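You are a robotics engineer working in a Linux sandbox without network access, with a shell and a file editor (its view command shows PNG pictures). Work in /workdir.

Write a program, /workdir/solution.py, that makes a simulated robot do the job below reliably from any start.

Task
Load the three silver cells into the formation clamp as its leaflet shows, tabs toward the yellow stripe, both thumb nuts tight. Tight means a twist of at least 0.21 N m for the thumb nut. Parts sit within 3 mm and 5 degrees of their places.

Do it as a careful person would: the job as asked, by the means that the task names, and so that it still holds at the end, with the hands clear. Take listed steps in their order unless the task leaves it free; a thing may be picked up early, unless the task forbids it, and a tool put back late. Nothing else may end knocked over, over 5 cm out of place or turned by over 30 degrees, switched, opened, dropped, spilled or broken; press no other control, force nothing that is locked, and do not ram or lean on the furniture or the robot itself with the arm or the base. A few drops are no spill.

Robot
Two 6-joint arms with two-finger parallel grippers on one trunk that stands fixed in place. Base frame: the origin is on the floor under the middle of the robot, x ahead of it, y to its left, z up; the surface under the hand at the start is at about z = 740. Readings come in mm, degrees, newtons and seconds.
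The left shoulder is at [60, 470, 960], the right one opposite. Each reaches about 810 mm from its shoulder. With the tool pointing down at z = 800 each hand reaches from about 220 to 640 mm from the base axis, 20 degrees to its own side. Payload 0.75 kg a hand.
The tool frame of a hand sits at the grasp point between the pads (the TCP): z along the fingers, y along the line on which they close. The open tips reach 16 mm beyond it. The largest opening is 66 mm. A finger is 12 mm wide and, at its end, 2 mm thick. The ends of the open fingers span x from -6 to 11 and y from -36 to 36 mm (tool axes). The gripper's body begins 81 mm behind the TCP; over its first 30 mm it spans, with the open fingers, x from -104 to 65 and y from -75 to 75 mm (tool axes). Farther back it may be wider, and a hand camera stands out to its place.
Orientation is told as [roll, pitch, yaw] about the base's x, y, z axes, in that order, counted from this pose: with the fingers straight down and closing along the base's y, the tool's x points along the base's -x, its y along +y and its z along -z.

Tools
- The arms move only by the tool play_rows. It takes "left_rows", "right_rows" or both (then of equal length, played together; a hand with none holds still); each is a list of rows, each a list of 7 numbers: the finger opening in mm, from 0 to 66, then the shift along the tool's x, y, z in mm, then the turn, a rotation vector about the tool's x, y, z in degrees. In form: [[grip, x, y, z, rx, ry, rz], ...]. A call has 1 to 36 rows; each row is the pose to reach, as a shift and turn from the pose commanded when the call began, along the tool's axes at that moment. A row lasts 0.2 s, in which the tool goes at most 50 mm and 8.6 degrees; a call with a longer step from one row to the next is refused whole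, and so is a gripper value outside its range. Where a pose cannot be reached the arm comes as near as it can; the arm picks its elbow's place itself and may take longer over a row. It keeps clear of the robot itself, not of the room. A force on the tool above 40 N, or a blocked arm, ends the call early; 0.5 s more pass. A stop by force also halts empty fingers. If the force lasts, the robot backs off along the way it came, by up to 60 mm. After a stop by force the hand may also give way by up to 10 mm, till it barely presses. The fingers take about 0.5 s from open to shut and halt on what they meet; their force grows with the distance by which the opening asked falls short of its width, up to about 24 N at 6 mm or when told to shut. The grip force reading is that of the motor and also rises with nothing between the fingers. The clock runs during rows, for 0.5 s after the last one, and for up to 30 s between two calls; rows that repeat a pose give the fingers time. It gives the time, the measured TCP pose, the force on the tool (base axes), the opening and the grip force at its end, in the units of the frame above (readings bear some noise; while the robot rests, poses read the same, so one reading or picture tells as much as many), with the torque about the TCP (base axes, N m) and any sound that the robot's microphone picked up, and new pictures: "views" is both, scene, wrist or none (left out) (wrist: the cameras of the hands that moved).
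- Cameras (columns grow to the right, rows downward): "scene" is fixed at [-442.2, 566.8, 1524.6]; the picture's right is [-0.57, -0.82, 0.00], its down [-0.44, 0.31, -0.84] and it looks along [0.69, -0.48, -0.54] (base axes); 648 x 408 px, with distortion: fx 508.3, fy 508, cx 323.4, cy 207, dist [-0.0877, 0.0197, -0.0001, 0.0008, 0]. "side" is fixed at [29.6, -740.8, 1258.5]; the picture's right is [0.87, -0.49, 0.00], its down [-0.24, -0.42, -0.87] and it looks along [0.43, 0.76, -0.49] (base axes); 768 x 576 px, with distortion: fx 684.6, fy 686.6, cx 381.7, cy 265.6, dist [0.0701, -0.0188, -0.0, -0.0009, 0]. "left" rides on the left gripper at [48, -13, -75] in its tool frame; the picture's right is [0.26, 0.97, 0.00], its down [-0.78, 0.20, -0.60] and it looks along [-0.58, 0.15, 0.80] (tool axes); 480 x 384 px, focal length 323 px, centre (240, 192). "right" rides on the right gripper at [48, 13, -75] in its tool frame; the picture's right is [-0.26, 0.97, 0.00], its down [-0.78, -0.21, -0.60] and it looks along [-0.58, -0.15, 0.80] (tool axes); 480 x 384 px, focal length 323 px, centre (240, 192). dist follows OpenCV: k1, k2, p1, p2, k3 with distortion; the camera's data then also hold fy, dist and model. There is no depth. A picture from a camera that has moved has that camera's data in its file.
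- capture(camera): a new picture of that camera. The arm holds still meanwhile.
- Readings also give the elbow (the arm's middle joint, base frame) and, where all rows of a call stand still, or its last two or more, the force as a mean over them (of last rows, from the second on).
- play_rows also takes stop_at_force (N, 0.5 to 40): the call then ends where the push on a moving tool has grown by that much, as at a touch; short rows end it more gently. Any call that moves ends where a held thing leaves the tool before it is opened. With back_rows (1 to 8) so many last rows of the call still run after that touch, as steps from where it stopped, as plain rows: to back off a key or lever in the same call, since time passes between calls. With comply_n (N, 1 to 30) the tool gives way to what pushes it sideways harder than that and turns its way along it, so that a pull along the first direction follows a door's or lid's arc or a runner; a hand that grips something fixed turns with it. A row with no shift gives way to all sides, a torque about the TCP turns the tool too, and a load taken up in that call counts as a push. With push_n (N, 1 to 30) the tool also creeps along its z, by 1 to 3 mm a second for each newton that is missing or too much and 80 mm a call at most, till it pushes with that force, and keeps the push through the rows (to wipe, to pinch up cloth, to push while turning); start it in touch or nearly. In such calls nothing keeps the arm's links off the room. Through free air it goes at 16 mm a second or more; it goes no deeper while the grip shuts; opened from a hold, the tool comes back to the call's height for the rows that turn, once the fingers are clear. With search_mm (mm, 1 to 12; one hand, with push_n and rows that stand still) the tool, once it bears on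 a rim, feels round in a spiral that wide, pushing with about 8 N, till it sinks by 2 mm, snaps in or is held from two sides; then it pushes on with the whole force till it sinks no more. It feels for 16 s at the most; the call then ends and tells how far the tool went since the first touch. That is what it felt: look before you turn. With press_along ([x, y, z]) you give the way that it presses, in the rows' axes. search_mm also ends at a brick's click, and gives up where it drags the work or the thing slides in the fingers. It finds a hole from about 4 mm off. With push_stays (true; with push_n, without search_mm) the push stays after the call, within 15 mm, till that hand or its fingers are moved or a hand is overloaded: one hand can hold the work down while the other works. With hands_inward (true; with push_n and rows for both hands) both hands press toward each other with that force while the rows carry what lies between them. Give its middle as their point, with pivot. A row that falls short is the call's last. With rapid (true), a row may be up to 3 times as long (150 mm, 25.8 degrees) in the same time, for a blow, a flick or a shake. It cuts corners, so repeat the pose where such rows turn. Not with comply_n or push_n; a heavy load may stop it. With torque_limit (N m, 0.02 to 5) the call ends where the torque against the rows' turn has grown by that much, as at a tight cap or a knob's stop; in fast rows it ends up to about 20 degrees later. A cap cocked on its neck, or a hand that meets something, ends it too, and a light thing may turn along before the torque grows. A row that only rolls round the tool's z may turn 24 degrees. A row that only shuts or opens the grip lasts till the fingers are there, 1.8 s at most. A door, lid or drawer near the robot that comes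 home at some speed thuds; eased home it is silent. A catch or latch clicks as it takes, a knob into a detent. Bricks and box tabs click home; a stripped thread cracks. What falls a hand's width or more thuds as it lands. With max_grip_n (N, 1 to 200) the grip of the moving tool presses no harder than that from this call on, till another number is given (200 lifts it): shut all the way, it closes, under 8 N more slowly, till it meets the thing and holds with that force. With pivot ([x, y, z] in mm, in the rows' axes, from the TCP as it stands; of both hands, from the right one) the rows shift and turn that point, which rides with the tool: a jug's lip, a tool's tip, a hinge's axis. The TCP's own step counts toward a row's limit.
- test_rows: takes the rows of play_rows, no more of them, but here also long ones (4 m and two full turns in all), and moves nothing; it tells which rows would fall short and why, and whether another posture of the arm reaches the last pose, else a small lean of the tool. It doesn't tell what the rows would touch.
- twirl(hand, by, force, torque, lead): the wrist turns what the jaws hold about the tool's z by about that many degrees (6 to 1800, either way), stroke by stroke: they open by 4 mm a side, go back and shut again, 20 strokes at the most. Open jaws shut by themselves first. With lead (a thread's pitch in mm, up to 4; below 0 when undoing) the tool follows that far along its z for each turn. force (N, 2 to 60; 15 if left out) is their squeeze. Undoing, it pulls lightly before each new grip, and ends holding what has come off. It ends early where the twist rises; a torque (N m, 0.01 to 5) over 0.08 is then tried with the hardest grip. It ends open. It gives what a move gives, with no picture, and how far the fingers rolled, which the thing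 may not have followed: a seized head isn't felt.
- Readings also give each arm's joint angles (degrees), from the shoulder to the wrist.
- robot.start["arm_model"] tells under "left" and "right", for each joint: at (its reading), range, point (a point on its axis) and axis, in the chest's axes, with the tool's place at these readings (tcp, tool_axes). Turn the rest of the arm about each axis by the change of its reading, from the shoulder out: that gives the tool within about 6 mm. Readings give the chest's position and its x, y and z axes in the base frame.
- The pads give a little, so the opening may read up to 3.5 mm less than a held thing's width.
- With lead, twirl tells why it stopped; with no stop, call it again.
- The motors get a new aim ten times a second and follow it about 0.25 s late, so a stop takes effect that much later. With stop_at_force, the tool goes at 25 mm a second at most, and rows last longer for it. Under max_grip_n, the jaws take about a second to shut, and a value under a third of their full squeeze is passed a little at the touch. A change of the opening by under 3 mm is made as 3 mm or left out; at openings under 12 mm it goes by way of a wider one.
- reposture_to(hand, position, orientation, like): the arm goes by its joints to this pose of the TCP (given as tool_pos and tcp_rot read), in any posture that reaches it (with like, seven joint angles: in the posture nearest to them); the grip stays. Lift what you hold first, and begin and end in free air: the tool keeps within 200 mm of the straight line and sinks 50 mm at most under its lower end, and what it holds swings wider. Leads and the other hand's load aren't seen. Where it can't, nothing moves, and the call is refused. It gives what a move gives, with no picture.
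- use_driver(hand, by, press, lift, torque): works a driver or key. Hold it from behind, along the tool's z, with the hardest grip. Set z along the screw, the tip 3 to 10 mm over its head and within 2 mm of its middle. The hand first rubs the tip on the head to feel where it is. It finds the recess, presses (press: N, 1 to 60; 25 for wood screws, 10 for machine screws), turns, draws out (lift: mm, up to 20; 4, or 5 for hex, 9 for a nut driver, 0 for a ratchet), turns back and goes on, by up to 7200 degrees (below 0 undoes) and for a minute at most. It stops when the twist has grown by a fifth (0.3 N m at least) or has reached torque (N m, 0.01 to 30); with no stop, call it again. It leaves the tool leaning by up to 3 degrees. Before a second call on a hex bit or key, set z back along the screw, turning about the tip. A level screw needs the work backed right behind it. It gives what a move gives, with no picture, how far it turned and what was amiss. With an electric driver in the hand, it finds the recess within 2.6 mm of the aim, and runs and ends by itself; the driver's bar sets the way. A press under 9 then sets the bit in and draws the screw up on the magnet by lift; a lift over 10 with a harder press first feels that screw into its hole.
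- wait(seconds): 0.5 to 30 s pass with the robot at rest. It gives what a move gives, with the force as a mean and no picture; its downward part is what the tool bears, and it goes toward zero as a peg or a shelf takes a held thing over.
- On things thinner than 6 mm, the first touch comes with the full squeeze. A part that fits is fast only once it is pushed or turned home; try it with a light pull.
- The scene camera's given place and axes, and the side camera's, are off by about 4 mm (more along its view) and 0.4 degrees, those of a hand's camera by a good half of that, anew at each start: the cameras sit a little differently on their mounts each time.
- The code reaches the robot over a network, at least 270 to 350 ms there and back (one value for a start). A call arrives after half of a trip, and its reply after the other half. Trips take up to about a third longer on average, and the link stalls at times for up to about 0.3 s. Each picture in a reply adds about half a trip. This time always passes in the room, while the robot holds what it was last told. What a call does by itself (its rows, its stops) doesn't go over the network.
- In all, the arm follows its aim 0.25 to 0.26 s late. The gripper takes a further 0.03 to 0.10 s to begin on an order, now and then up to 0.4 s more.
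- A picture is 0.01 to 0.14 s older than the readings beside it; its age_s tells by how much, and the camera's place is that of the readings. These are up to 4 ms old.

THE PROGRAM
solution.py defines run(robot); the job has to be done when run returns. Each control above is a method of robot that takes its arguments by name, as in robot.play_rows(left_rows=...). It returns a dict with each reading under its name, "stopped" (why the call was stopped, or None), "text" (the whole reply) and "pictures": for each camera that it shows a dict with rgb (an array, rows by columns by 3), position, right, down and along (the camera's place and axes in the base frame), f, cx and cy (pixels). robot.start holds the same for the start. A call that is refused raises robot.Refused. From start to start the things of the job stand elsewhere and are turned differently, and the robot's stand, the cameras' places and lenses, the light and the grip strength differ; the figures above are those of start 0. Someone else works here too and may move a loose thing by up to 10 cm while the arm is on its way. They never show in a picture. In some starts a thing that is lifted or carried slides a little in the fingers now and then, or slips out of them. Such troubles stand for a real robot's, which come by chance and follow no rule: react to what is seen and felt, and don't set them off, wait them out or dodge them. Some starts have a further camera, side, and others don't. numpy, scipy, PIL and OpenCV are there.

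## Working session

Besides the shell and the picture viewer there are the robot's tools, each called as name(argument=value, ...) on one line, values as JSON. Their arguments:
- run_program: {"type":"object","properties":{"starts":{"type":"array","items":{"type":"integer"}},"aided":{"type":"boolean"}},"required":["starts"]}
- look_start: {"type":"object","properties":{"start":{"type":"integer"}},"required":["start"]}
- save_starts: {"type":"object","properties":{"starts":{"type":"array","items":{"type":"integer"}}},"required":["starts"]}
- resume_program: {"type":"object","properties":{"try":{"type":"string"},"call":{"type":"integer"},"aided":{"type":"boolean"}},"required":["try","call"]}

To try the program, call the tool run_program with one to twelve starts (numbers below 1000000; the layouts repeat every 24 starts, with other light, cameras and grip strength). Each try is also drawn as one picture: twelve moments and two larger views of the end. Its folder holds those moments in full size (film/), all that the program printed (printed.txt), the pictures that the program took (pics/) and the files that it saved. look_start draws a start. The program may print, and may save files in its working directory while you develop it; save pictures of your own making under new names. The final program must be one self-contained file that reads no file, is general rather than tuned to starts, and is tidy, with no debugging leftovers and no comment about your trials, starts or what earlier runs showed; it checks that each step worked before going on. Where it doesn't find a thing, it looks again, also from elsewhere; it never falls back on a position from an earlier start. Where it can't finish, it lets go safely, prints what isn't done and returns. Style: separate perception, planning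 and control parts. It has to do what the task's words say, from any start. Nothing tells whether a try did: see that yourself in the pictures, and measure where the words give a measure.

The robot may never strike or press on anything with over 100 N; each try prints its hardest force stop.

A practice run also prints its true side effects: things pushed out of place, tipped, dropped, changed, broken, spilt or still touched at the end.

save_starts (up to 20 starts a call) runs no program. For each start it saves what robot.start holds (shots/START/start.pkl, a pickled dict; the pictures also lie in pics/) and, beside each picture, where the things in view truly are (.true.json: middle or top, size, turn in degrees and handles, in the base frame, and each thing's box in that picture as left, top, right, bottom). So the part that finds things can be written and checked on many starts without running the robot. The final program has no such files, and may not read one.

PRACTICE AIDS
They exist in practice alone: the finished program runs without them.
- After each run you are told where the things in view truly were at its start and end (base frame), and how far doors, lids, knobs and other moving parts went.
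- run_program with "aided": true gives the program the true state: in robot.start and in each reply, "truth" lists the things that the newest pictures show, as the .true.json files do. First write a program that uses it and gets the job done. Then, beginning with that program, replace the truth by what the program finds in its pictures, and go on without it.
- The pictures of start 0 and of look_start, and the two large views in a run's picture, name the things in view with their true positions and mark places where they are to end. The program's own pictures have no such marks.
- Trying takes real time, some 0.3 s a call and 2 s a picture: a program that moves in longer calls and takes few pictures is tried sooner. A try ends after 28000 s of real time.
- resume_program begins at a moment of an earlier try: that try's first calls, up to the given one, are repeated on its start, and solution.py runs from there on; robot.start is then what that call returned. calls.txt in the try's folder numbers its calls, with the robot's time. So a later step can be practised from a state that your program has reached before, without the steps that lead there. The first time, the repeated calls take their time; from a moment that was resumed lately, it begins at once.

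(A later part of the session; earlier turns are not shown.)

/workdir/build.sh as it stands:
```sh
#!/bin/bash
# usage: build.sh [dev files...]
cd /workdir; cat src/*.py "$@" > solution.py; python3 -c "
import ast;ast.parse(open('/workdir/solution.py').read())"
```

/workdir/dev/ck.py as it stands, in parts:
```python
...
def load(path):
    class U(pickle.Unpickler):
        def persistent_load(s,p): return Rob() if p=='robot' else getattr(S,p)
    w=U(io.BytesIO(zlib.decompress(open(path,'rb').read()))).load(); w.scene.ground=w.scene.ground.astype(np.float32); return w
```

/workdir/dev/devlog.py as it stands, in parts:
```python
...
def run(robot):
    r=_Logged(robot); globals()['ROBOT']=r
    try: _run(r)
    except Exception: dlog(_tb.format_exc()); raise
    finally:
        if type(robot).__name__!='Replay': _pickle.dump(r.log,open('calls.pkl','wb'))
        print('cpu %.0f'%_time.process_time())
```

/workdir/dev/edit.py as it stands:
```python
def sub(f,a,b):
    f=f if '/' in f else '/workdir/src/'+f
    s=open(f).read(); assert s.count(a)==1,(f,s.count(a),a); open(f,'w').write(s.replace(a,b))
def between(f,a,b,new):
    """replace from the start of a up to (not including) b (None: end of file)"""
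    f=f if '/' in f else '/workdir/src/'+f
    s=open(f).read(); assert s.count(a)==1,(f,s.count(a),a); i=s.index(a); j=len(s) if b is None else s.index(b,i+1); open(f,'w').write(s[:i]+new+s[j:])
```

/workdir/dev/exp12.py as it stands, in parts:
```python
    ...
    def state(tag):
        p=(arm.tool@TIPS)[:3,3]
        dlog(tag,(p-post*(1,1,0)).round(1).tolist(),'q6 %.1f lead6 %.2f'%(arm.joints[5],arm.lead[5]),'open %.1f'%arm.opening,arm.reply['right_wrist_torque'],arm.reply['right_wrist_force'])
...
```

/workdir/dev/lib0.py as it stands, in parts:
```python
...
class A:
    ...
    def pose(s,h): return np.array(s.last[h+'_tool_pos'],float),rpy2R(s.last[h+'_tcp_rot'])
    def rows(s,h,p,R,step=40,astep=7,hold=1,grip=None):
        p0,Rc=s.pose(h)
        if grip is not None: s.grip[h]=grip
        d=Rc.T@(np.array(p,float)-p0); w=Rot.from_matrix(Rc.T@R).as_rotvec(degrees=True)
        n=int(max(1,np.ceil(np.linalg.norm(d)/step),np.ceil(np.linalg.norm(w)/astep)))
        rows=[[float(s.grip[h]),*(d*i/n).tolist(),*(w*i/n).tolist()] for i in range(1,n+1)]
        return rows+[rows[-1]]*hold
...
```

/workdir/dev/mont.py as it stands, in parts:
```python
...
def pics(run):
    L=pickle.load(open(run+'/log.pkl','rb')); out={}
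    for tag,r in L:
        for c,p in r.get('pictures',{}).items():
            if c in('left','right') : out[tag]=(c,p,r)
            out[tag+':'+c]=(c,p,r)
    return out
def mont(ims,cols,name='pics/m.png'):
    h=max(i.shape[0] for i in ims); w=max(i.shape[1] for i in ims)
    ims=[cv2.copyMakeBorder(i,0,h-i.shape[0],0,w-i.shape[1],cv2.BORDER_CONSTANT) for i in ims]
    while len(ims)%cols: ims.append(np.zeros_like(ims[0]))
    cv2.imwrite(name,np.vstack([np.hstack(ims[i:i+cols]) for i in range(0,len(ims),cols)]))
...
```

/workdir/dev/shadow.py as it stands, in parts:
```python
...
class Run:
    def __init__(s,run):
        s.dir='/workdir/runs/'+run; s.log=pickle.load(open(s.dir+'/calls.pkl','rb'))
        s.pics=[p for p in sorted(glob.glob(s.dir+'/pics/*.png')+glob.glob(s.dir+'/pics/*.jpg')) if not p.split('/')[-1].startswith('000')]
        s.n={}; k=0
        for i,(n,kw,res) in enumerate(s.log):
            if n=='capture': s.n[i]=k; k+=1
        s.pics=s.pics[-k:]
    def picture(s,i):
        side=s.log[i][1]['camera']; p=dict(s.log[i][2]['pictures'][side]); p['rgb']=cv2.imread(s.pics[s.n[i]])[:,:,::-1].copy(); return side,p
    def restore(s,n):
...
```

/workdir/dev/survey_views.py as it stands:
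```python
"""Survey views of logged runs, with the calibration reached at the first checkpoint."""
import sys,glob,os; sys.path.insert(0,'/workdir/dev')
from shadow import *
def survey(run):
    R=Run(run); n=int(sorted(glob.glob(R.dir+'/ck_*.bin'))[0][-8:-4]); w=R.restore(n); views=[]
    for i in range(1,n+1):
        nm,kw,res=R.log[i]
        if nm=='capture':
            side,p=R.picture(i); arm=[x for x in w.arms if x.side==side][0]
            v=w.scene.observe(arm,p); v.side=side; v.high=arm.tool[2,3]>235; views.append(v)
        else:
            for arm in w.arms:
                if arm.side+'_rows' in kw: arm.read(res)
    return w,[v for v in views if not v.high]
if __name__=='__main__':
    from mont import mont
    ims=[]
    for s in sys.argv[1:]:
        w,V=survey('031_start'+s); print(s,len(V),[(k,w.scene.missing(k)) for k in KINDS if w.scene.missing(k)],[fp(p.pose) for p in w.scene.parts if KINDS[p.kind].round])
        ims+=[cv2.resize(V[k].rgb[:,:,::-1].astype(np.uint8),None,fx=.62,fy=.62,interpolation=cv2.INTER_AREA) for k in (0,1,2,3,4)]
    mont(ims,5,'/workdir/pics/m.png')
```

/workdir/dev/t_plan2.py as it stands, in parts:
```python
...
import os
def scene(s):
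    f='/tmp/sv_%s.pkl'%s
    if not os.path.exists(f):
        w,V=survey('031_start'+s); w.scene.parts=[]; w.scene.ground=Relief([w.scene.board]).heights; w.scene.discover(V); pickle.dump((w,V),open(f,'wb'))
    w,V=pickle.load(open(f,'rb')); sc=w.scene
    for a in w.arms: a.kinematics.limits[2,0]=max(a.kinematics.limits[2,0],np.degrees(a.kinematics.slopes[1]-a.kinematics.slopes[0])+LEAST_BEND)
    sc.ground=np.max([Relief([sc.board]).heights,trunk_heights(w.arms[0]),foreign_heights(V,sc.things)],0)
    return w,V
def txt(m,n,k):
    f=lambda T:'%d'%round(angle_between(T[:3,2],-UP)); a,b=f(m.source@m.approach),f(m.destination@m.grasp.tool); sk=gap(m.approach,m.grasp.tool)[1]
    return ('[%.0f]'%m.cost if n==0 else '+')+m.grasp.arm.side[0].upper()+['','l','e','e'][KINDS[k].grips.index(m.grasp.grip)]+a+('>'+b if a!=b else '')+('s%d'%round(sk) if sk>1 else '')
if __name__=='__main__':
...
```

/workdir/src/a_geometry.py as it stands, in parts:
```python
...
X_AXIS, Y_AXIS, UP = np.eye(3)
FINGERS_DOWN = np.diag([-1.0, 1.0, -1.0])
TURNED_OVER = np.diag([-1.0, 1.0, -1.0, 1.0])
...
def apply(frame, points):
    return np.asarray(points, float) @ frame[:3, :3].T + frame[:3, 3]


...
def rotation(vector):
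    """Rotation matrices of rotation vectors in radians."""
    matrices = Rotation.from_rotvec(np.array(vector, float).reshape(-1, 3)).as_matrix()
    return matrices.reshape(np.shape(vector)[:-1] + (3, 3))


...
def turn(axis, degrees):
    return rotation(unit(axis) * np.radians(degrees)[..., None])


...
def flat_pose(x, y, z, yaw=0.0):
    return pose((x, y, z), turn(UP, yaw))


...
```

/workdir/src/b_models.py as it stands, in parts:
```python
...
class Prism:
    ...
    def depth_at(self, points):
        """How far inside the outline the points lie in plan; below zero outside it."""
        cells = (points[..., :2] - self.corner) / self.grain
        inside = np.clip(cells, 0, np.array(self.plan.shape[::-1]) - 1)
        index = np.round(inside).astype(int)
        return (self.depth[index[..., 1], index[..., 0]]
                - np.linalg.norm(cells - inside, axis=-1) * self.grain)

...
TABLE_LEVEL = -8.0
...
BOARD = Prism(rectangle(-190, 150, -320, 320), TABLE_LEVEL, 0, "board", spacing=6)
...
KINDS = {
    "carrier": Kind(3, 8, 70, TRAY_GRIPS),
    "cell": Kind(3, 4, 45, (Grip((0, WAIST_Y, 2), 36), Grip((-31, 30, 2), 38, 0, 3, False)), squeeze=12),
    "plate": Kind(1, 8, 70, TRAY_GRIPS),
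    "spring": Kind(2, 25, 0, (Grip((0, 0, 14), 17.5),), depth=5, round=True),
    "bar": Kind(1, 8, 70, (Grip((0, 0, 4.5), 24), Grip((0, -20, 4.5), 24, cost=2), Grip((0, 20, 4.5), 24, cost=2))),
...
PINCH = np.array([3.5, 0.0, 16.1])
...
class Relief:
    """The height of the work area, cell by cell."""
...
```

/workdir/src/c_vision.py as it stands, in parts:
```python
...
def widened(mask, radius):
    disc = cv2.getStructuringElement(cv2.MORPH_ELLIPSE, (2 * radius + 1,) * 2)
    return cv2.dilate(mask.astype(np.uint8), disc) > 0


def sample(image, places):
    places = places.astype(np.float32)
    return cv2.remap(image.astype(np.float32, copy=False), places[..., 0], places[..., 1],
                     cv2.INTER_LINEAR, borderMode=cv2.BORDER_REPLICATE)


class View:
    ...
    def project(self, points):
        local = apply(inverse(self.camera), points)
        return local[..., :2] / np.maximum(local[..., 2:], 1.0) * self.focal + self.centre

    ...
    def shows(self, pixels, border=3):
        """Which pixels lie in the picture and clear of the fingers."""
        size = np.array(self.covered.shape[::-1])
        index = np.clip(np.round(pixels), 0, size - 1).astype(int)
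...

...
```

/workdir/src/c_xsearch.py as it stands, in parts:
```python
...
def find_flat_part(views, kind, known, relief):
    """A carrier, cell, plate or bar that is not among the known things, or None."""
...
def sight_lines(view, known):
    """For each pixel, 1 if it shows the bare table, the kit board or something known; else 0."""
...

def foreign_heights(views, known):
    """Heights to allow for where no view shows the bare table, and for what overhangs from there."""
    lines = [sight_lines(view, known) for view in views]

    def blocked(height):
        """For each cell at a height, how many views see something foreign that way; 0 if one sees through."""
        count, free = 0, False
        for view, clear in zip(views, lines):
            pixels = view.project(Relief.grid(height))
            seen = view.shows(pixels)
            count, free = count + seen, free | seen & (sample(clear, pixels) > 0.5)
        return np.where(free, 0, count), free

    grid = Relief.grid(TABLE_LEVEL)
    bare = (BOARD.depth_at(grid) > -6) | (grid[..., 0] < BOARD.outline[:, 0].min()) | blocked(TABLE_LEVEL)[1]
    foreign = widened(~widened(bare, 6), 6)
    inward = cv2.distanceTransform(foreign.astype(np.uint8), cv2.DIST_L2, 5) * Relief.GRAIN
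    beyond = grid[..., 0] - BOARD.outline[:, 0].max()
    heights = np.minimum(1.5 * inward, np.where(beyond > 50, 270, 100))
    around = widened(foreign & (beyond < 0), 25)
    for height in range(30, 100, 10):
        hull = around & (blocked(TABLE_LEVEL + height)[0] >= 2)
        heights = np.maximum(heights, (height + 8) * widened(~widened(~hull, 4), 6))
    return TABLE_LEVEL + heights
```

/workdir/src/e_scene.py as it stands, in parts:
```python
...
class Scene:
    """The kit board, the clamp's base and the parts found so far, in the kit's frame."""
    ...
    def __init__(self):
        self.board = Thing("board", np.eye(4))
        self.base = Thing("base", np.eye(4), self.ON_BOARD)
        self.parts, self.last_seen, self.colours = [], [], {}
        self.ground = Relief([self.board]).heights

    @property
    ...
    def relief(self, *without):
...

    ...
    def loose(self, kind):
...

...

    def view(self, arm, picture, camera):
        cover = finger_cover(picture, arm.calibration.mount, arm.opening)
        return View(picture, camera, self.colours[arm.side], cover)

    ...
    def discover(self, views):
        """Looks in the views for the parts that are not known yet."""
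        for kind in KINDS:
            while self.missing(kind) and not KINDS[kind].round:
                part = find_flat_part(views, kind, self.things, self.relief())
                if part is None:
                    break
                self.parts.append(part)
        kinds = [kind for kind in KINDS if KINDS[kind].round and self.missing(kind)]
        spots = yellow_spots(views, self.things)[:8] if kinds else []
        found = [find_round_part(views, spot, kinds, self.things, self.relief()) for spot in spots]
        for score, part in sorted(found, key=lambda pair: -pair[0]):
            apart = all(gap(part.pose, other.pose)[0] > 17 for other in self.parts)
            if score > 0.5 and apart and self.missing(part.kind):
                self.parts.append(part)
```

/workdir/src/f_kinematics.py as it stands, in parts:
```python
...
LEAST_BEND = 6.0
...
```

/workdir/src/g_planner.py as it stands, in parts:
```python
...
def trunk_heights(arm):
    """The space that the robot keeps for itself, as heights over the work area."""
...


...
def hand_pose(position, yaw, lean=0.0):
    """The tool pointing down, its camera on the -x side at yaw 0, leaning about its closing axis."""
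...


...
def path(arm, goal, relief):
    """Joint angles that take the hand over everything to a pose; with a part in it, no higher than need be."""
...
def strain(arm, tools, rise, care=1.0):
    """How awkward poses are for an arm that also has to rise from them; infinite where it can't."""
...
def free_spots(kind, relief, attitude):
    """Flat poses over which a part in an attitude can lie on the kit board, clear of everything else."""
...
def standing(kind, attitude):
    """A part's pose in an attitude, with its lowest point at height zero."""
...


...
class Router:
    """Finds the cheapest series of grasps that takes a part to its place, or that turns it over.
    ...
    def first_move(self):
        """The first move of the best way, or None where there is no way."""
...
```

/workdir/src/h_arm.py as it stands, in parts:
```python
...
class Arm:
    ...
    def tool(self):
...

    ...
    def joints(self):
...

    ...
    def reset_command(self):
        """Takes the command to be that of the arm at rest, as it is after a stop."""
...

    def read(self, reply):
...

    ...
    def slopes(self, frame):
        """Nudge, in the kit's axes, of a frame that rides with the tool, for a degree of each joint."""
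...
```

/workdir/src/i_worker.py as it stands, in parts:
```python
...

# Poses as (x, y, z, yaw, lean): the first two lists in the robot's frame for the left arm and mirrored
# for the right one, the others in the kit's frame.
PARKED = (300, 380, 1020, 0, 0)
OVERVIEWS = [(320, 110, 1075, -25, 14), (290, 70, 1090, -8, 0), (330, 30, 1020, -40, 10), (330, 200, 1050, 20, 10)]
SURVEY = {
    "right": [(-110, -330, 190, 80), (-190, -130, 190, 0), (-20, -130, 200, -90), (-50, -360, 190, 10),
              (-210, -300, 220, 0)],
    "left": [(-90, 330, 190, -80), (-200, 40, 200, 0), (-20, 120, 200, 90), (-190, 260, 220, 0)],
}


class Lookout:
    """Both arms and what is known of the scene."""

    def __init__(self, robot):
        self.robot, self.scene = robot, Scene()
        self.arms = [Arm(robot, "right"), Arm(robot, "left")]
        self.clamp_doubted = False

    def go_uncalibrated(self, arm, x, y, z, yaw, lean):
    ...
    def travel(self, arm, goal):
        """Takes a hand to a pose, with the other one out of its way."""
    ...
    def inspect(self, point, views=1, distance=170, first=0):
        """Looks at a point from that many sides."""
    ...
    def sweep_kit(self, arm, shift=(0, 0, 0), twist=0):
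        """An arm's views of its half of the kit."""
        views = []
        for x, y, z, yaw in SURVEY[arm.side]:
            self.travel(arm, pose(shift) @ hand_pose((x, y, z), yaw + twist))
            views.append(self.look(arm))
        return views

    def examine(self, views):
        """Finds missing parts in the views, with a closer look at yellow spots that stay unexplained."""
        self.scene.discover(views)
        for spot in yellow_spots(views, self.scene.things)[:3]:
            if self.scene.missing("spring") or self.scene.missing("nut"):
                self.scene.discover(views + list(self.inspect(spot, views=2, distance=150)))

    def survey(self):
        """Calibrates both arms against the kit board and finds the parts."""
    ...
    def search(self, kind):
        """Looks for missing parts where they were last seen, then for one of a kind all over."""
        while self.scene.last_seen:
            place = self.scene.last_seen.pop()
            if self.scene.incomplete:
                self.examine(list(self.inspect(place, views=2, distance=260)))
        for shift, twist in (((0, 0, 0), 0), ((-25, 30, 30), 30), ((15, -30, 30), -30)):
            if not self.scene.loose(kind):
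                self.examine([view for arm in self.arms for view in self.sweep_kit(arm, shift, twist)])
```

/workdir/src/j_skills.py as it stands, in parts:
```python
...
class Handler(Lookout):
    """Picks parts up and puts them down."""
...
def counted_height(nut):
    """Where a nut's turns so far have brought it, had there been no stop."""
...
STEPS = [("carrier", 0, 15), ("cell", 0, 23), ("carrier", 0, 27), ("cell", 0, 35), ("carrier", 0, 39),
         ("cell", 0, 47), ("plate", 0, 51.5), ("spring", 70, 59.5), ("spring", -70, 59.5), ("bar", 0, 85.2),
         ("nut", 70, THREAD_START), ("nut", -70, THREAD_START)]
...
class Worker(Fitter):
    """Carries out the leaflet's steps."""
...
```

```bash
cd /workdir; python3 - <<'E'
import sys; sys.path.insert(0,'dev')
from edit import *
sub('dev/shadow.py',"""        s.pics=s.pics[-k:]
""","""        s.pics=s.pics[-k:] or [p for p in sorted(glob.glob(s.dir+'/raw/*')) if not p.split('/')[-1].startswith('000') and not p.endswith('json')][-k:]
""")
sub('dev/shadow.py',"""p['rgb']=cv2.imread(s.pics[s.n[i]])[:,:,::-1].copy(); return side,p""","""p['rgb']=(cv2.imread(s.pics[s.n[i]]) if s.pics else s.from_overlay(s.n[i]+1))[:,:,::-1].copy(); return side,p
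    def from_overlay(s,k):
        im=cv2.imread(s.dir+'/ov_%03d.jpg'%k); return cv2.resize(cv2.medianBlur(im,7),None,fx=.5,fy=.5,interpolation=cv2.INTER_AREA)""")
between('dev/t_plan2.py',"def scene(s):","def txt","""def scene(s):
    f='/workdir/cache/sv_%s.pkl'%s
    if not os.path.exists(f):
        w,V=survey('031_start'+s); w.scene.parts=[]; w.scene.ground=Relief([w.scene.board]).heights; w.scene.discover(V)
        for v in V: v.paints={}
        pickle.dump((w,V),open(f,'wb'))
    w,V=pickle.load(open(f,'rb')); sc=w.scene
    for a in w.arms: a.kinematics.limits[2,0]=max(a.kinematics.limits[2,0],np.degrees(a.kinematics.slopes[1]-a.kinematics.slopes[0])+LEAST_BEND)
    sc.ground=np.max([Relief([sc.board]).heights,trunk_heights(w.arms[0]),foreign_heights(V,sc.things)],0)
    return w,V
""")
E
mkdir -p cache; cat dev/t_hull.py; (python3 dev/t_plan2.py 24 25 26 27 28 29 > /tmp/a.txt 2>&1 &  python3 dev/t_plan2.py 30 31 32 33 34 35 > /tmp/b.txt 2>&1; wait); cat /tmp/a.txt /tmp/b.txt
```

```text
import sys,time; sys.path.insert(0,'/workdir/dev')
from survey_views import *
from mont import mont
ims=[]
for s in sys.argv[1:]:
    w,V=survey('031_start'+s); t=time.time(); H=foreign_heights(V,w.scene.things); print(s,time.time()-t)
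    for h in (H,):
        im=cv2.applyColorMap(np.clip((np.maximum(h,Relief(w.scene.things).heights)+8)*2.2,0,255).astype(np.uint8),cv2.COLORMAP_TURBO)[60:330,30:330]
        old=(w.scene.ground>10).astype(np.uint8)[60:330,30:330]; im[cv2.dilate(old,None)!=old]=255
        ims.append(cv2.resize(im[::-1,::-1],None,fx=1.2,fy=1.2))
mont(ims,4,'/workdir/pics/m.png')
24 15s ca:[6]Ll20 ce:[3]R12 ca:[6]Ll20 ce:[3]R16 ca:[7]Ll16 ce:[3]R16 pl:[18]R40s9 sp:[21]R34>48s12+L16 sp:NONE!!['(-83.1 -388.1 -9.0 y-15.9 t0.0)'] ba:[3]R16 nu:[11]R12+L16 nu:[12]R20>28s24+R4
25 13s ca:[6]L4+R8 ce:[2]R8 ca:[8]L16+R8 ce:[2]R8 ca:[11]Ll24+R8 ce:[3]R12 pl:[19]R36s16 sp:[4]R24 sp:[0]R0 ba:[2]R12 nu:[11]R20 nu:[0]R0
[ WARN:0@82.660] global loadsave.cpp:275 findDecoder imread_('/workdir/runs/031_start26/ov_007.jpg'): can't open/read file: check file path/integrity
Traceback (most recent call last):
  File "/workdir/dev/t_plan2.py", line 20, in <module>
    w,V=scene(s); sc=w.scene; out=[]; t=time.time()
        ~~~~~^^^
  File "/workdir/dev/t_plan2.py", line 8, in scene
    w,V=survey('031_start'+s); w.scene.parts=[]; w.scene.ground=Relief([w.scene.board]).heights; w.scene.discover(V)
        ~~~~~~^^^^^^^^^^^^^^^
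  File "/workdir/dev/survey_views.py", line 9, in survey
    side,p=R.picture(i); arm=[x for x in w.arms if x.side==side][0]
           ~~~~~~~~~^^^
  File "/workdir/dev/shadow.py", line 16, in picture
    side=s.log[i][1]['camera']; p=dict(s.log[i][2]['pictures'][side]); p['rgb']=(cv2.imread(s.pics[s.n[i]]) if s.pics else s.from_overlay(s.n[i]+1))[:,:,::-1].copy(); return side,p
                                                                                                                           ~~~~~~~~~~~~~~^^^^^^^^^^
  File "/workdir/dev/shadow.py", line 18, in from_overlay
    im=cv2.imread(s.dir+'/ov_%03d.jpg'%k); return cv2.resize(cv2.medianBlur(im,7),None,fx=.5,fy=.5,interpolation=cv2.INTER_AREA)
                                                             ~~~~~~~~~~~~~~^^^^^^
cv2.error: OpenCV(4.12.0) /io/opencv/modules/imgproc/src/median_blur.dispatch.cpp:190: error: (-215:Assertion failed) !_src0.empty() in function 'medianBlur'

[ WARN:0@1.967] global loadsave.cpp:275 findDecoder imread_('/workdir/runs/031_start30/ov_007.jpg'): can't open/read file: check file path/integrity
Traceback (most recent call last):
  File "/workdir/dev/t_plan2.py", line 20, in <module>
    w,V=scene(s); sc=w.scene; out=[]; t=time.time()
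        ~~~~~^^^
  File "/workdir/dev/t_plan2.py", line 8, in scene
    w,V=survey('031_start'+s); w.scene.parts=[]; w.scene.ground=Relief([w.scene.board]).heights; w.scene.discover(V)
        ~~~~~~^^^^^^^^^^^^^^^
  File "/workdir/dev/survey_views.py", line 9, in survey
    side,p=R.picture(i); arm=[x for x in w.arms if x.side==side][0]
           ~~~~~~~~~^^^
  File "/workdir/dev/shadow.py", line 16, in picture
    side=s.log[i][1]['camera']; p=dict(s.log[i][2]['pictures'][side]); p['rgb']=(cv2.imread(s.pics[s.n[i]]) if s.pics else s.from_overlay(s.n[i]+1))[:,:,::-1].copy(); return side,p
                                                                                                                           ~~~~~~~~~~~~~~^^^^^^^^^^
  File "/workdir/dev/shadow.py", line 18, in from_overlay
    im=cv2.imread(s.dir+'/ov_%03d.jpg'%k); return cv2.resize(cv2.medianBlur(im,7),None,fx=.5,fy=.5,interpolation=cv2.INTER_AREA)
                                                             ~~~~~~~~~~~~~~^^^^^^
cv2.error: OpenCV(4.12.0) /io/opencv/modules/imgproc/src/median_blur.dispatch.cpp:190: error: (-215:Assertion failed) !_src0.empty() in function 'medianBlur'
```

```bash
cd /workdir; python3 - <<'E'
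import sys; sys.path.insert(0,'dev')
from edit import *
sub('dev/survey_views.py',"""        if nm=='capture':
""","""        if nm=='capture':
            if not os.path.exists(R.dir+'/ov_%03d.jpg'%(R.n[i]+1)): continue
""")
E
(python3 dev/t_plan2.py 26 27 28 29 30 > /tmp/a.txt 2>&1 &  python3 dev/t_plan2.py 31 32 33 34 35 > /tmp/b.txt 2>&1; wait); cat /tmp/a.txt /tmp/b.txt
cat > dev/t_hull2.py <<'E'
import sys,time; sys.path.insert(0,'/workdir/dev')
from t_plan2 import *
from mont import mont
ims=[]
for s in sys.argv[1:]:
    w,V=scene(s); h=w.scene.relief().heights
    im=cv2.applyColorMap(np.clip((h+8)*2.2,0,255).astype(np.uint8),cv2.COLORMAP_TURBO)[60:280,50:270]
    ims.append(cv2.resize(im[::-1,::-1],(480,480),interpolation=cv2.INTER_NEAREST)[:384+96])
    for k in (0,3,4): ims.append(cv2.copyMakeBorder(V[k].rgb[:,:,::-1].astype(np.uint8),0,96,0,0,0))
mont(ims,4,'/workdir/pics/m.png')
E
python3 dev/t_hull2.py 24 26
```

```text
26 17s ca:[6]L0+R0 ce:[1]R0 ca:[6]L4+R0 ce:[1]R0 ca:[8]Ll12+R0 ce:[1]R0 pl:[6]Rl12 sp:[2]R16 sp:NONE!!['(-88.9 -373.9 -9.0 y10.8 t0.0)'] ba:[1]R0 nu:[4]R12 nu:[0]R0
27 17s ca:[6]Ll24 ce:[6]R12 ca:[6]Ll24 ce:[4]R20 ca:[8]L0+R20 ce:[4]R20 pl:[27]Re36s8+R20 sp:[6]R32 sp:[4]R16 ba:[5]R24 nu:[10]R0+L16 nu:[1]R8
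28 17s ca:[5]L0+R4 ce:[1]R4 ca:[6]L12+R4 ce:[1]R4 ca:[6]L0+R4 ce:[1]R4 pl:[11]R32s8 sp:[3]R16 sp:[2]R8 ba:[1]R8 nu:[9]R20 nu:[3]R16
29 13s ca:[6]Ll24 ce:[4]R12 ca:[6]Ll24 ce:[3]R16 ca:[7]L0+R16 ce:[3]R16 pl:[19]R36s16 sp:[7]R32 sp:[0]R8 ba:[4]R20 nu:[10]R0+L16 nu:NONE!![]
30 14s ca:[7]L0+R8 ce:[1]R0 ca:[7]L0+R4 ce:[1]R0 ca:[8]L16+R12 ce:[1]R0 pl:[4]R16 sp:[1]R8 sp:[0]R0 ba:[1]R0 nu:[3]R12 nu:[0]R8
31 15s ca:[5]L0+R8 ce:[1]R8 ca:[6]L0+R8 ce:[1]R8 ca:[8]L12+R12 ce:[1]R8 pl:[12]R36s8 sp:[4]R24 sp:[5]R24 ba:[2]R8 nu:[10]R20 nu:[1]R0
32 14s ca:[6]Ll20 ce:[3]R16 ca:[9]L0+R20 ce:[3]R16 ca:[14]L20+R24 ce:[3]R16 pl:[25]Re32s8+R16 sp:[3]L16 sp:[18]R33>48s12+R8 ba:[4]R20 nu:[10]R0+L16 nu:[12]R12>28s24+R4
33 15s ca:[7]L0+R8 ce:[2]R12 ca:[8]L16+R12 ce:[2]R12 ca:[11]Ll24+R12 ce:[4]R12 pl:[20]R36s16 sp:[5]R16 sp:[18]R33>48s12+R0 ba:[2]R12 nu:[12]R24 nu:[1]R8
34 7s ca:[5]Ll20 ce:[4]R12 ca:[5]Ll20 ce:[3]R16 ca:[5]Ll16 ce:[3]R16 pl:[19]R36s16 sp:[6]R32 sp:[0]R8 ba:[4]R20 nu:[9]R0+L12 nu:[13]R17>40s24+R4
35 10s ca:[5]Ll20 ce:[4]R12 ca:[5]Ll20 ce:[3]R16 ca:[9]L0+Rl20 ce:[3]R16 pl:[25]R36s16 sp:[6]R32 sp:[0]R8 ba:[4]R20 nu:[10]R0+L16 nu:[1]R8
```

View /workdir/pics/m.png

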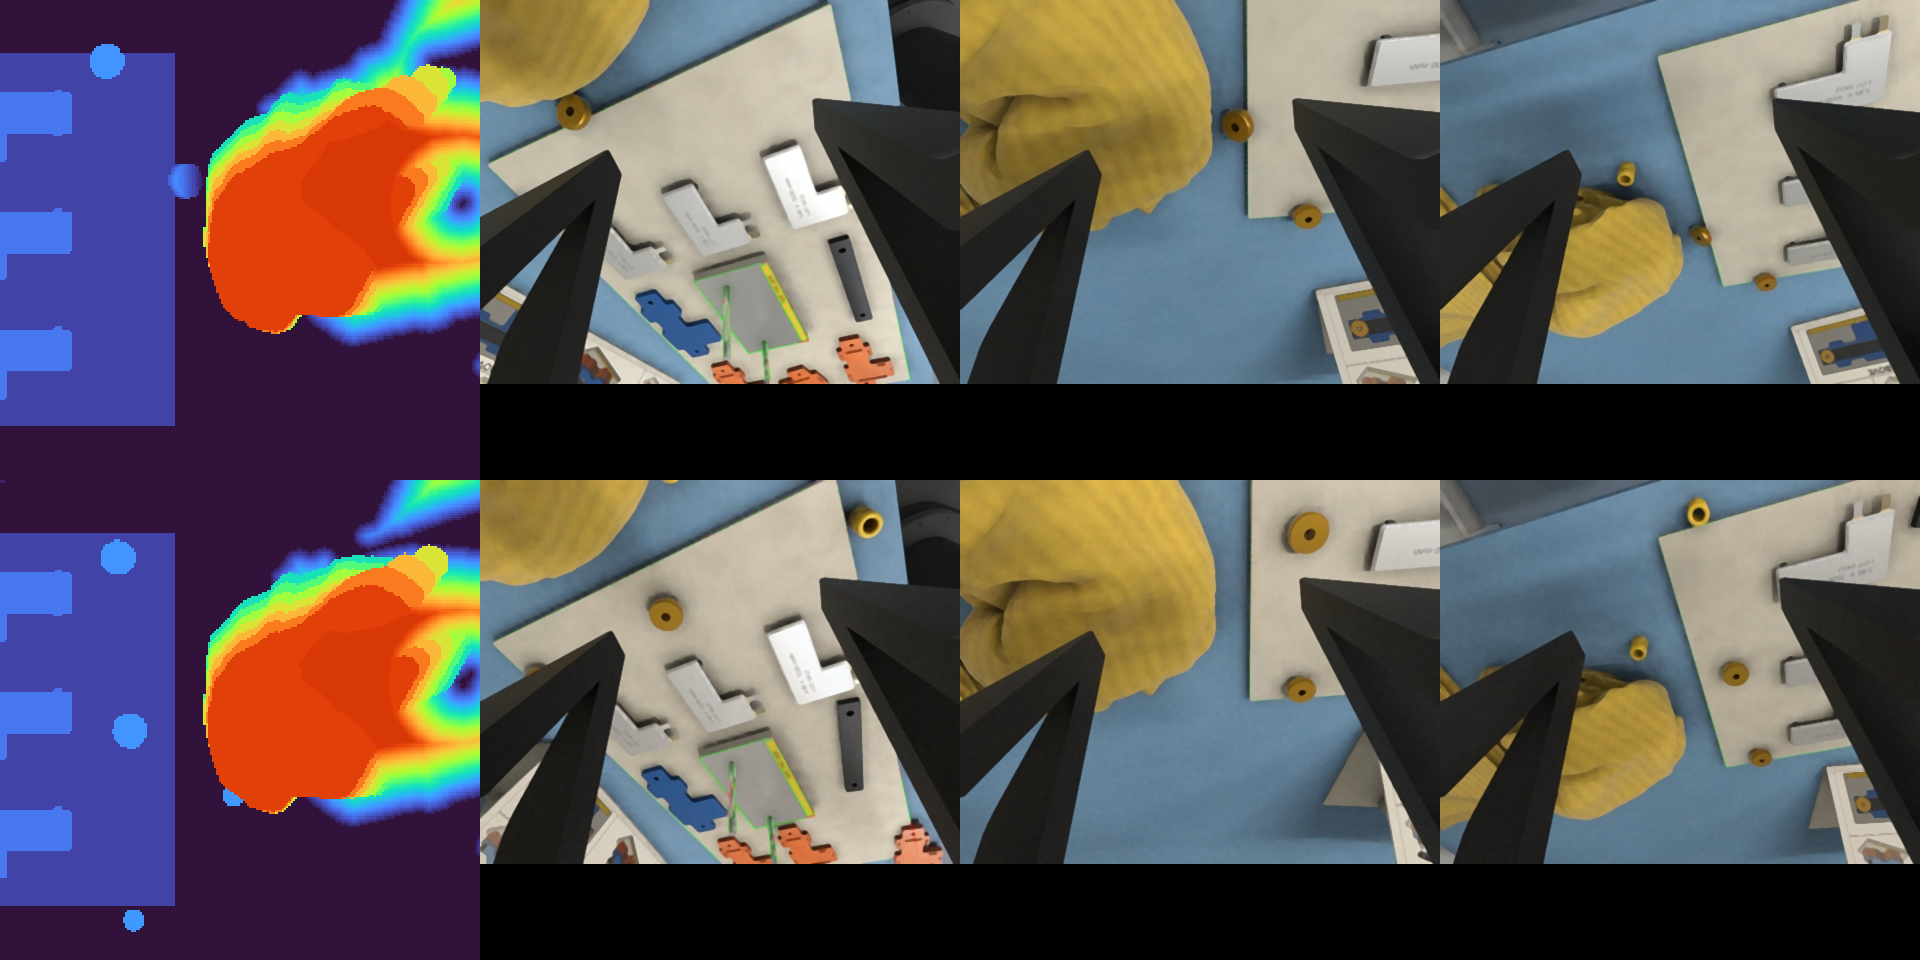

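```bash
cd /workdir; python3 - <<'E'
import sys; sys.path.insert(0,'dev')
from edit import *
between('c_xsearch.py','def foreign_heights',None,'''class Clutter:
    """What lies beside the kit and is no part of it: the space that no view has seen through."""
    LEVELS = np.r_[0, 30:100:10]

    def __init__(self):
        self.looks = np.zeros((len(self.LEVELS), *Relief.SIZE), np.int16)
        self.free = self.looks > 0

    def carve(self, view, known):
        clear = sight_lines(view, known)
        for looks, free, level in zip(self.looks, self.free, self.LEVELS):
            pixels = view.project(Relief.grid(TABLE_LEVEL + level))
            seen = view.shows(pixels)
            looks += seen
            free |= seen & (sample(clear, pixels) > 0.5)

    def heights(self):
        """Heights to allow for where the bare table does not show, and for what overhangs from there."""
        grid = Relief.grid(TABLE_LEVEL)
        bare = (BOARD.depth_at(grid) > -6) | (grid[..., 0] < BOARD.outline[:, 0].min()) | self.free[0]
        foreign = widened(~widened(bare, 6), 6)
        inward = cv2.distanceTransform(foreign.astype(np.uint8), cv2.DIST_L2, 5) * Relief.GRAIN
        beyond = grid[..., 0] - BOARD.outline[:, 0].max()
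        heights = np.minimum(1.5 * inward, np.where(beyond > 50, 270, 100))
        around = widened(foreign & (beyond < 0), 25)
        for looks, free, level in zip(self.looks[1:], self.free[1:], self.LEVELS[1:]):
            hull = around & (looks >= 2) & ~free
            heights = np.maximum(heights, (level + 8) * widened(~widened(~hull, 4), 6))
        return TABLE_LEVEL + heights


''')
sub('e_scene.py','''        self.ground = Relief([self.board]).heights
''','''        self.clutter, self.ground = Clutter(), Relief([self.board]).heights
''')
sub('e_scene.py','''    def view(self, arm, picture, camera):''','''    def map_ground(self, views, keep_out):
        """Takes in what the views show of the clutter; keep_out holds further heights to stay above."""
        for view in views:
            self.clutter.carve(view, self.things)
        self.ground = np.max([Relief([self.board]).heights, self.clutter.heights(), keep_out], 0)

    def view(self, arm, picture, camera):''')
sub('e_scene.py','find_flat_part(views, kind, self.things, self.relief())','find_flat_part(views, kind, self.things, Relief(self.things))')
sub('e_scene.py','self.things, self.relief()) for spot','self.things, Relief(self.things)) for spot')
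between('i_worker.py','# Poses as','class Lookout','''# Poses as (x, y, z, yaw, lean): the first two lists in the robot's frame for the left arm and mirrored
# for the right one, the others in the kit's frame.
PARKED = (300, 380, 1020, 0, 0)
OVERVIEWS = [(320, 110, 1075, -25, 14), (290, 70, 1090, -8, 0), (330, 30, 1020, -40, 10), (330, 200, 1050, 20, 10)]
SURVEY = {
    "right": [(-110, -330, 190, 80, 0), (-190, -130, 190, 0, 0), (-20, -130, 200, -90, 0), (-50, -360, 190, 10, 0),
              (-85, -390, 200, 0, 20), (-210, -300, 220, 0, 0)],
    "left": [(-90, 330, 190, -80, 0), (-200, 40, 200, 0, 0), (-20, 120, 200, 90, 0), (-190, 260, 220, 0, 0)],
}


''')
sub('i_worker.py','''        for x, y, z, yaw in SURVEY[arm.side]:
            self.travel(arm, pose(shift) @ hand_pose((x, y, z), yaw + twist))''','''        for x, y, z, yaw, lean in SURVEY[arm.side]:
            self.travel(arm, pose(shift) @ hand_pose((x, y, z), yaw + twist, lean))''')
sub('i_worker.py','''        self.scene.discover(views)
        for spot in yellow''','''        self.scene.discover(views)
        self.scene.map_ground(views, trunk_heights(self.arms[0]))
        for spot in yellow''')
sub('i_worker.py','''        self.scene.discover(views)
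        self.scene.ground = np.max([self.scene.ground, trunk_heights(self.arms[0]),
                                    foreign_heights(views, self.scene.things)], 0)
''','')
sub('i_worker.py','self.inspect(place, views=2, distance=260)','self.inspect(place, views=3, distance=260)')
sub('dev/t_plan2.py',"    sc.ground=np.max([Relief([sc.board]).heights,trunk_heights(w.arms[0]),foreign_heights(V,sc.things)],0)\n","    sc.clutter=Clutter(); sc.map_ground(V,trunk_heights(w.arms[0]))\n")
E
./build.sh; cat > dev/t_flip.py <<'E'
import sys,time; sys.path.insert(0,'/workdir/dev')
from t_plan2 import *
rng=np.random.default_rng(1)
for s in sys.argv[1:]:
    w,V=scene(s); sc=w.scene
    for a in w.arms:
        if a.side=='right': print('survey',[round(float(strain(a,hand_pose(p[:3],*p[3:])[None],0)[0]),1) for p in SURVEY['right']])
    for k,att in (('carrier',TURNED_OVER),('plate',TURNED_OVER),('cell',TURNED_OVER),('nut',TURNED_OVER),('nut',pose(axes=turn(X_AXIS,90))),('bar',pose(axes=turn(Y_AXIS,90))),('bar',TURNED_OVER)):
        p=sc.loose(k)[0]; keep=p.pose; att=standing(k,att); sp=free_spots(k,sc.relief(p),att); sp=sp[sp[:,0,3]<40]; p.pose=sp[rng.integers(len(sp))]@flat_pose(0,0,0,rng.uniform(0,360)*KINDS[k].round)@att
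        x='%s %s %s: '%(s,k,fp(p.pose)); t=time.time(); z=[z for kk,y,z in STEPS if kk==k][0]
        for n in range(6):
            m=Router(w.arms,sc,p,flat_pose(0,70*(k=='nut'),z)).first_move()
            if not m: x+='NONE'; break
            x+=txt(m,0,k)+' ->'+fp(m.destination)+' '; p.pose=m.destination
            if m.final or m.topples: break
        print(x,'%.0fs'%(time.time()-t),flush=True); p.pose=keep
E
(python3 dev/t_flip.py 24 25 > /tmp/a.txt 2>&1 &  python3 dev/t_flip.py 30 35 > /tmp/b.txt 2>&1; wait); cat /tmp/a.txt /tmp/b.txt
```

```text
survey [0.0, 0.0, 0.0, 0.0, 0.8, 0.0]
24 carrier (-151.0 251.0 11.0 y0.0 t180.0): [27]Ll48>58 ->(-141.2 190.1 25.0 y-165.0 t74.0)  2s
24 plate (-123.0 -267.0 8.0 y0.0 t180.0): [31]R0 ->(-95.0 -295.0 8.0 y0.0 t180.0) [27]Rl48>58 ->(-137.0 -248.2 25.0 y90.0 t74.0)  2s
24 cell (-123.0 -281.0 2.8 y0.0 t180.0): [32]R0 ->(-95.0 -267.0 2.8 y0.0 t180.0) [27]Rl48>58 ->(-151.0 -240.0 16.8 y90.0 t74.0)  2s
24 nut (-95.0 90.0 14.0 y0.0 t180.0): [13]L36>48 ->(-153.3 311.7 16.3 y135.0 t96.0)  1s
24 nut (-60.0 125.0 14.9 y147.3 t90.0): [21]L22>44s24 ->(-60.0 195.0 0.0 y90.0 t0.0) [5]L16 ->(0.0 70.0 99.0 y-105.0 t0.0)  0s
24 bar (-151.0 111.0 12.0 y-135.0 t90.0): NONE 1s
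24 bar (-95.0 -281.0 8.0 y0.0 t180.0): NONE 1s
survey [0.0, 0.0, 0.0, 0.0, 0.8, 0.0]
25 carrier (-151.0 251.0 11.0 y0.0 t180.0): [32]L0 ->(-137.0 265.0 11.0 y0.0 t180.0) [27]Rl48>58 ->(-137.0 199.8 25.0 y90.0 t74.0)  3s
25 plate (-137.0 139.0 8.0 y0.0 t180.0): [60]Rl9>8s9 ->(101.0 -43.0 8.0 y0.0 t180.0) [39]Rl16 ->(115.0 -43.0 8.0 y0.0 t180.0) [27]Rl48>58 ->(-137.0 171.8 25.0 y90.0 t74.0)  3s
25 cell (-151.0 -71.0 2.8 y0.0 t180.0): [32]R0 ->(-151.0 -99.0 2.8 y0.0 t180.0) [27]Rl48>58 ->(-174.2 -103.8 16.8 y135.0 t74.0)  1s
25 nut (-130.0 -50.0 14.0 y0.0 t180.0): [13]R36>48 ->(-165.0 -208.4 16.3 y180.0 t96.0)  1s
25 nut (-60.0 300.0 14.9 y145.1 t90.0): [25]L50>16s24 ->(-95.0 160.0 0.0 y-165.0 t0.0) [11]R20 ->(0.0 70.0 99.0 y-15.0 t0.0)  1s
25 bar (-11.0 -113.0 12.0 y-90.0 t90.0): NONE 1s
25 bar (-53.0 -281.0 8.0 y0.0 t180.0): NONE 1s
survey [0.0, 0.0, 0.0, 0.0, 0.8, 0.0]
30 carrier (-109.0 223.0 11.0 y0.0 t180.0): [32]L0 ->(-137.0 167.0 11.0 y0.0 t180.0) [27]Ll48>58 ->(-141.2 204.1 25.0 y-165.0 t74.0)  3s
Traceback (most recent call last):
  File "/workdir/dev/t_flip.py", line 9, in <module>
    p=sc.loose(k)[0]; keep=p.pose; att=standing(k,att); sp=free_spots(k,sc.relief(p),att); sp=sp[sp[:,0,3]<40]; p.pose=sp[rng.integers(len(sp))]@flat_pose(0,0,0,rng.uniform(0,360)*KINDS[k].round)@att
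                                                                                                                          ~~~~~~~~~~~~^^^^^^^^^
  File "numpy/random/_generator.pyx", line 677, in numpy.random._generator.Generator.integers
  File "numpy/random/_bounded_integers.pyx", line 1334, in numpy.random._bounded_integers._rand_int64
ValueError: high <= 0
```

```bash
cd /workdir; cat > dev/smoke.py <<'E'
"""Runs the control code (devlog build) against an ideal kinematic robot with perception stubbed, to catch slips of the pen."""
import sys,os,time,shutil; sys.path.insert(0,'/workdir/dev')
os.makedirs('/tmp/smoke%s'%sys.argv[1],exist_ok=True); os.chdir('/tmp/smoke%s'%sys.argv[1])
from t_plan2 import *
w,V=scene(sys.argv[1]); rng=np.random.default_rng(int(sys.argv[2]) if len(sys.argv)>2 else 0); P_FAIL=float(sys.argv[3]) if len(sys.argv)>3 else 0
class Replay:
    class Refused(Exception): pass
    def __init__(s):
        s.start=dict(w.arms[0].reply); s.start['pictures']={}; s.t=0; s.state=dict(s.start); s.n=0
        for a in w.arms:
            for k in ('_tool_pos','_tcp_rot'): s.state[a.side+k]=a.reply[a.side+k]
    def capture(s,camera): s.t+=.6; return {'pictures':{camera:{'rgb':None}}}
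    def play_rows(s,**kw):
        side='left' if 'left_rows' in kw else 'right'; a=[x for x in w.arms if x.side==side][0]; rows=np.array(kw[side+'_rows']); assert 1<=len(rows)<=36
        d=np.diff(np.vstack([np.zeros(7),rows]),axis=0); k=3 if kw.get('rapid') else 1
        R=Rotation.from_rotvec(np.radians(np.vstack([np.zeros(3),rows[:,4:]]))); dr=np.degrees((R[:-1].inv()*R[1:]).magnitude())
        if np.linalg.norm(d[:,1:4],axis=1).max()>50*k or dr.max()>8.6*k: print('  long row',dr.max().round(1),np.linalg.norm(d[:,1:4],axis=1).max().round(),kw.keys())
        s.t+=.2*len(rows)+.85
        T=a.kinematics.tool(a.command)@pose(rows[-1,1:4],rotation(np.radians(rows[-1,4:]))); q=a.kinematics.joints(T); lead=np.clip(q-a.joints,a.SAG-a.PLAY/2,a.SAG+a.PLAY/2)
        T=a.kinematics.tool(q-lead); st=s.state=dict(s.state); st[side+'_tool_pos']=T[:3,3].tolist(); st[side+'_tcp_rot']=Rotation.from_matrix(T[:3,:3]@FINGERS_DOWN.T).as_euler('xyz',degrees=True).tolist()
        g=rows[-1,0]; st[side+'_gripper_width']=g if g>0 else WIDTH[0]-.5; st['stopped']=None; st['text']=''; st['time_s']=s.t
        nuts=[p for p in w.scene.parts if p.kind=='nut' and np.linalg.norm(p.pose[:3,3]-apply(a.tool,PINCH))<25]
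        seated=g==0 and nuts and counted_height(nuts[0])<90
        st[side+'_wrist_torque']=(-(0.45 if seated else 0.1)*T[:3,2]).tolist()
        if seated and kw.get('torque_limit'): st['stopped']='torque'; st[side+'_tool_pos']=a.reply[side+'_tool_pos']; st[side+'_tcp_rot']=a.reply[side+'_tcp_rot']
        elif rng.random()<P_FAIL: st['stopped']='the held thing left the tool' if a.held and rng.random()<.5 else 'force'
        return st
WIDTH=[0]; _c=Handler.close_on
def close_on(self,arm,kind,width): WIDTH[0]=width; _c(self,arm,kind,width)
Handler.close_on=close_on
def observe(self,arm,picture):
    for t in self.things: t.expected=t.matched=100
    arm.read(arm.reply); return V[0]
Scene.observe=observe; LOST=[]; _f=Scene.forget
def forget(self,parts): _f(self,parts); LOST.extend(parts)
def discover(self,views):
    while LOST:
        p=LOST.pop(); sp=free_spots(p.kind,self.relief(),np.eye(4)); sp=sp[sp[:,0,3]<60]; p.pose=sp[rng.integers(len(sp))]; self.parts.append(p)
Scene.forget=forget; Scene.discover=discover; Scene.find_clamp=lambda s,v:None; Scene.follow_held=None
Lookout.survey=lambda s:None
R=Replay(); S.Worker=Worker
def _init(self,robot):
    self.__dict__=w.__dict__; self.robot=robot
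    for a in self.arms: a.robot=robot; a.reset_command()
Worker.__init__=_init
t=time.time(); S.run(R); print('sim %.0f s, real %.0f s'%(R.t,time.time()-t))
E
./build.sh dev/devlog.py; (python3 dev/smoke.py 25 > /tmp/a.txt 2>&1 & python3 dev/smoke.py 34 1 0.01 > /tmp/b.txt 2>&1; wait); tail -30 /tmp/a.txt; echo; tail -40 /tmp/b.txt
```

```text
the cell did not go into its pocket; trying again
the cell did not go into its pocket; trying again
the cell did not go into its pocket; trying again
Done: the three cells are loaded and both thumb nuts are tight.
cpu 23
sim 1977 s, real 21 s

the right arm was stopped: force; trying again
the left arm was stopped: force; trying again
Done: the three cells are loaded and both thumb nuts are tight.
cpu 15
sim 1661 s, real 13 s
```

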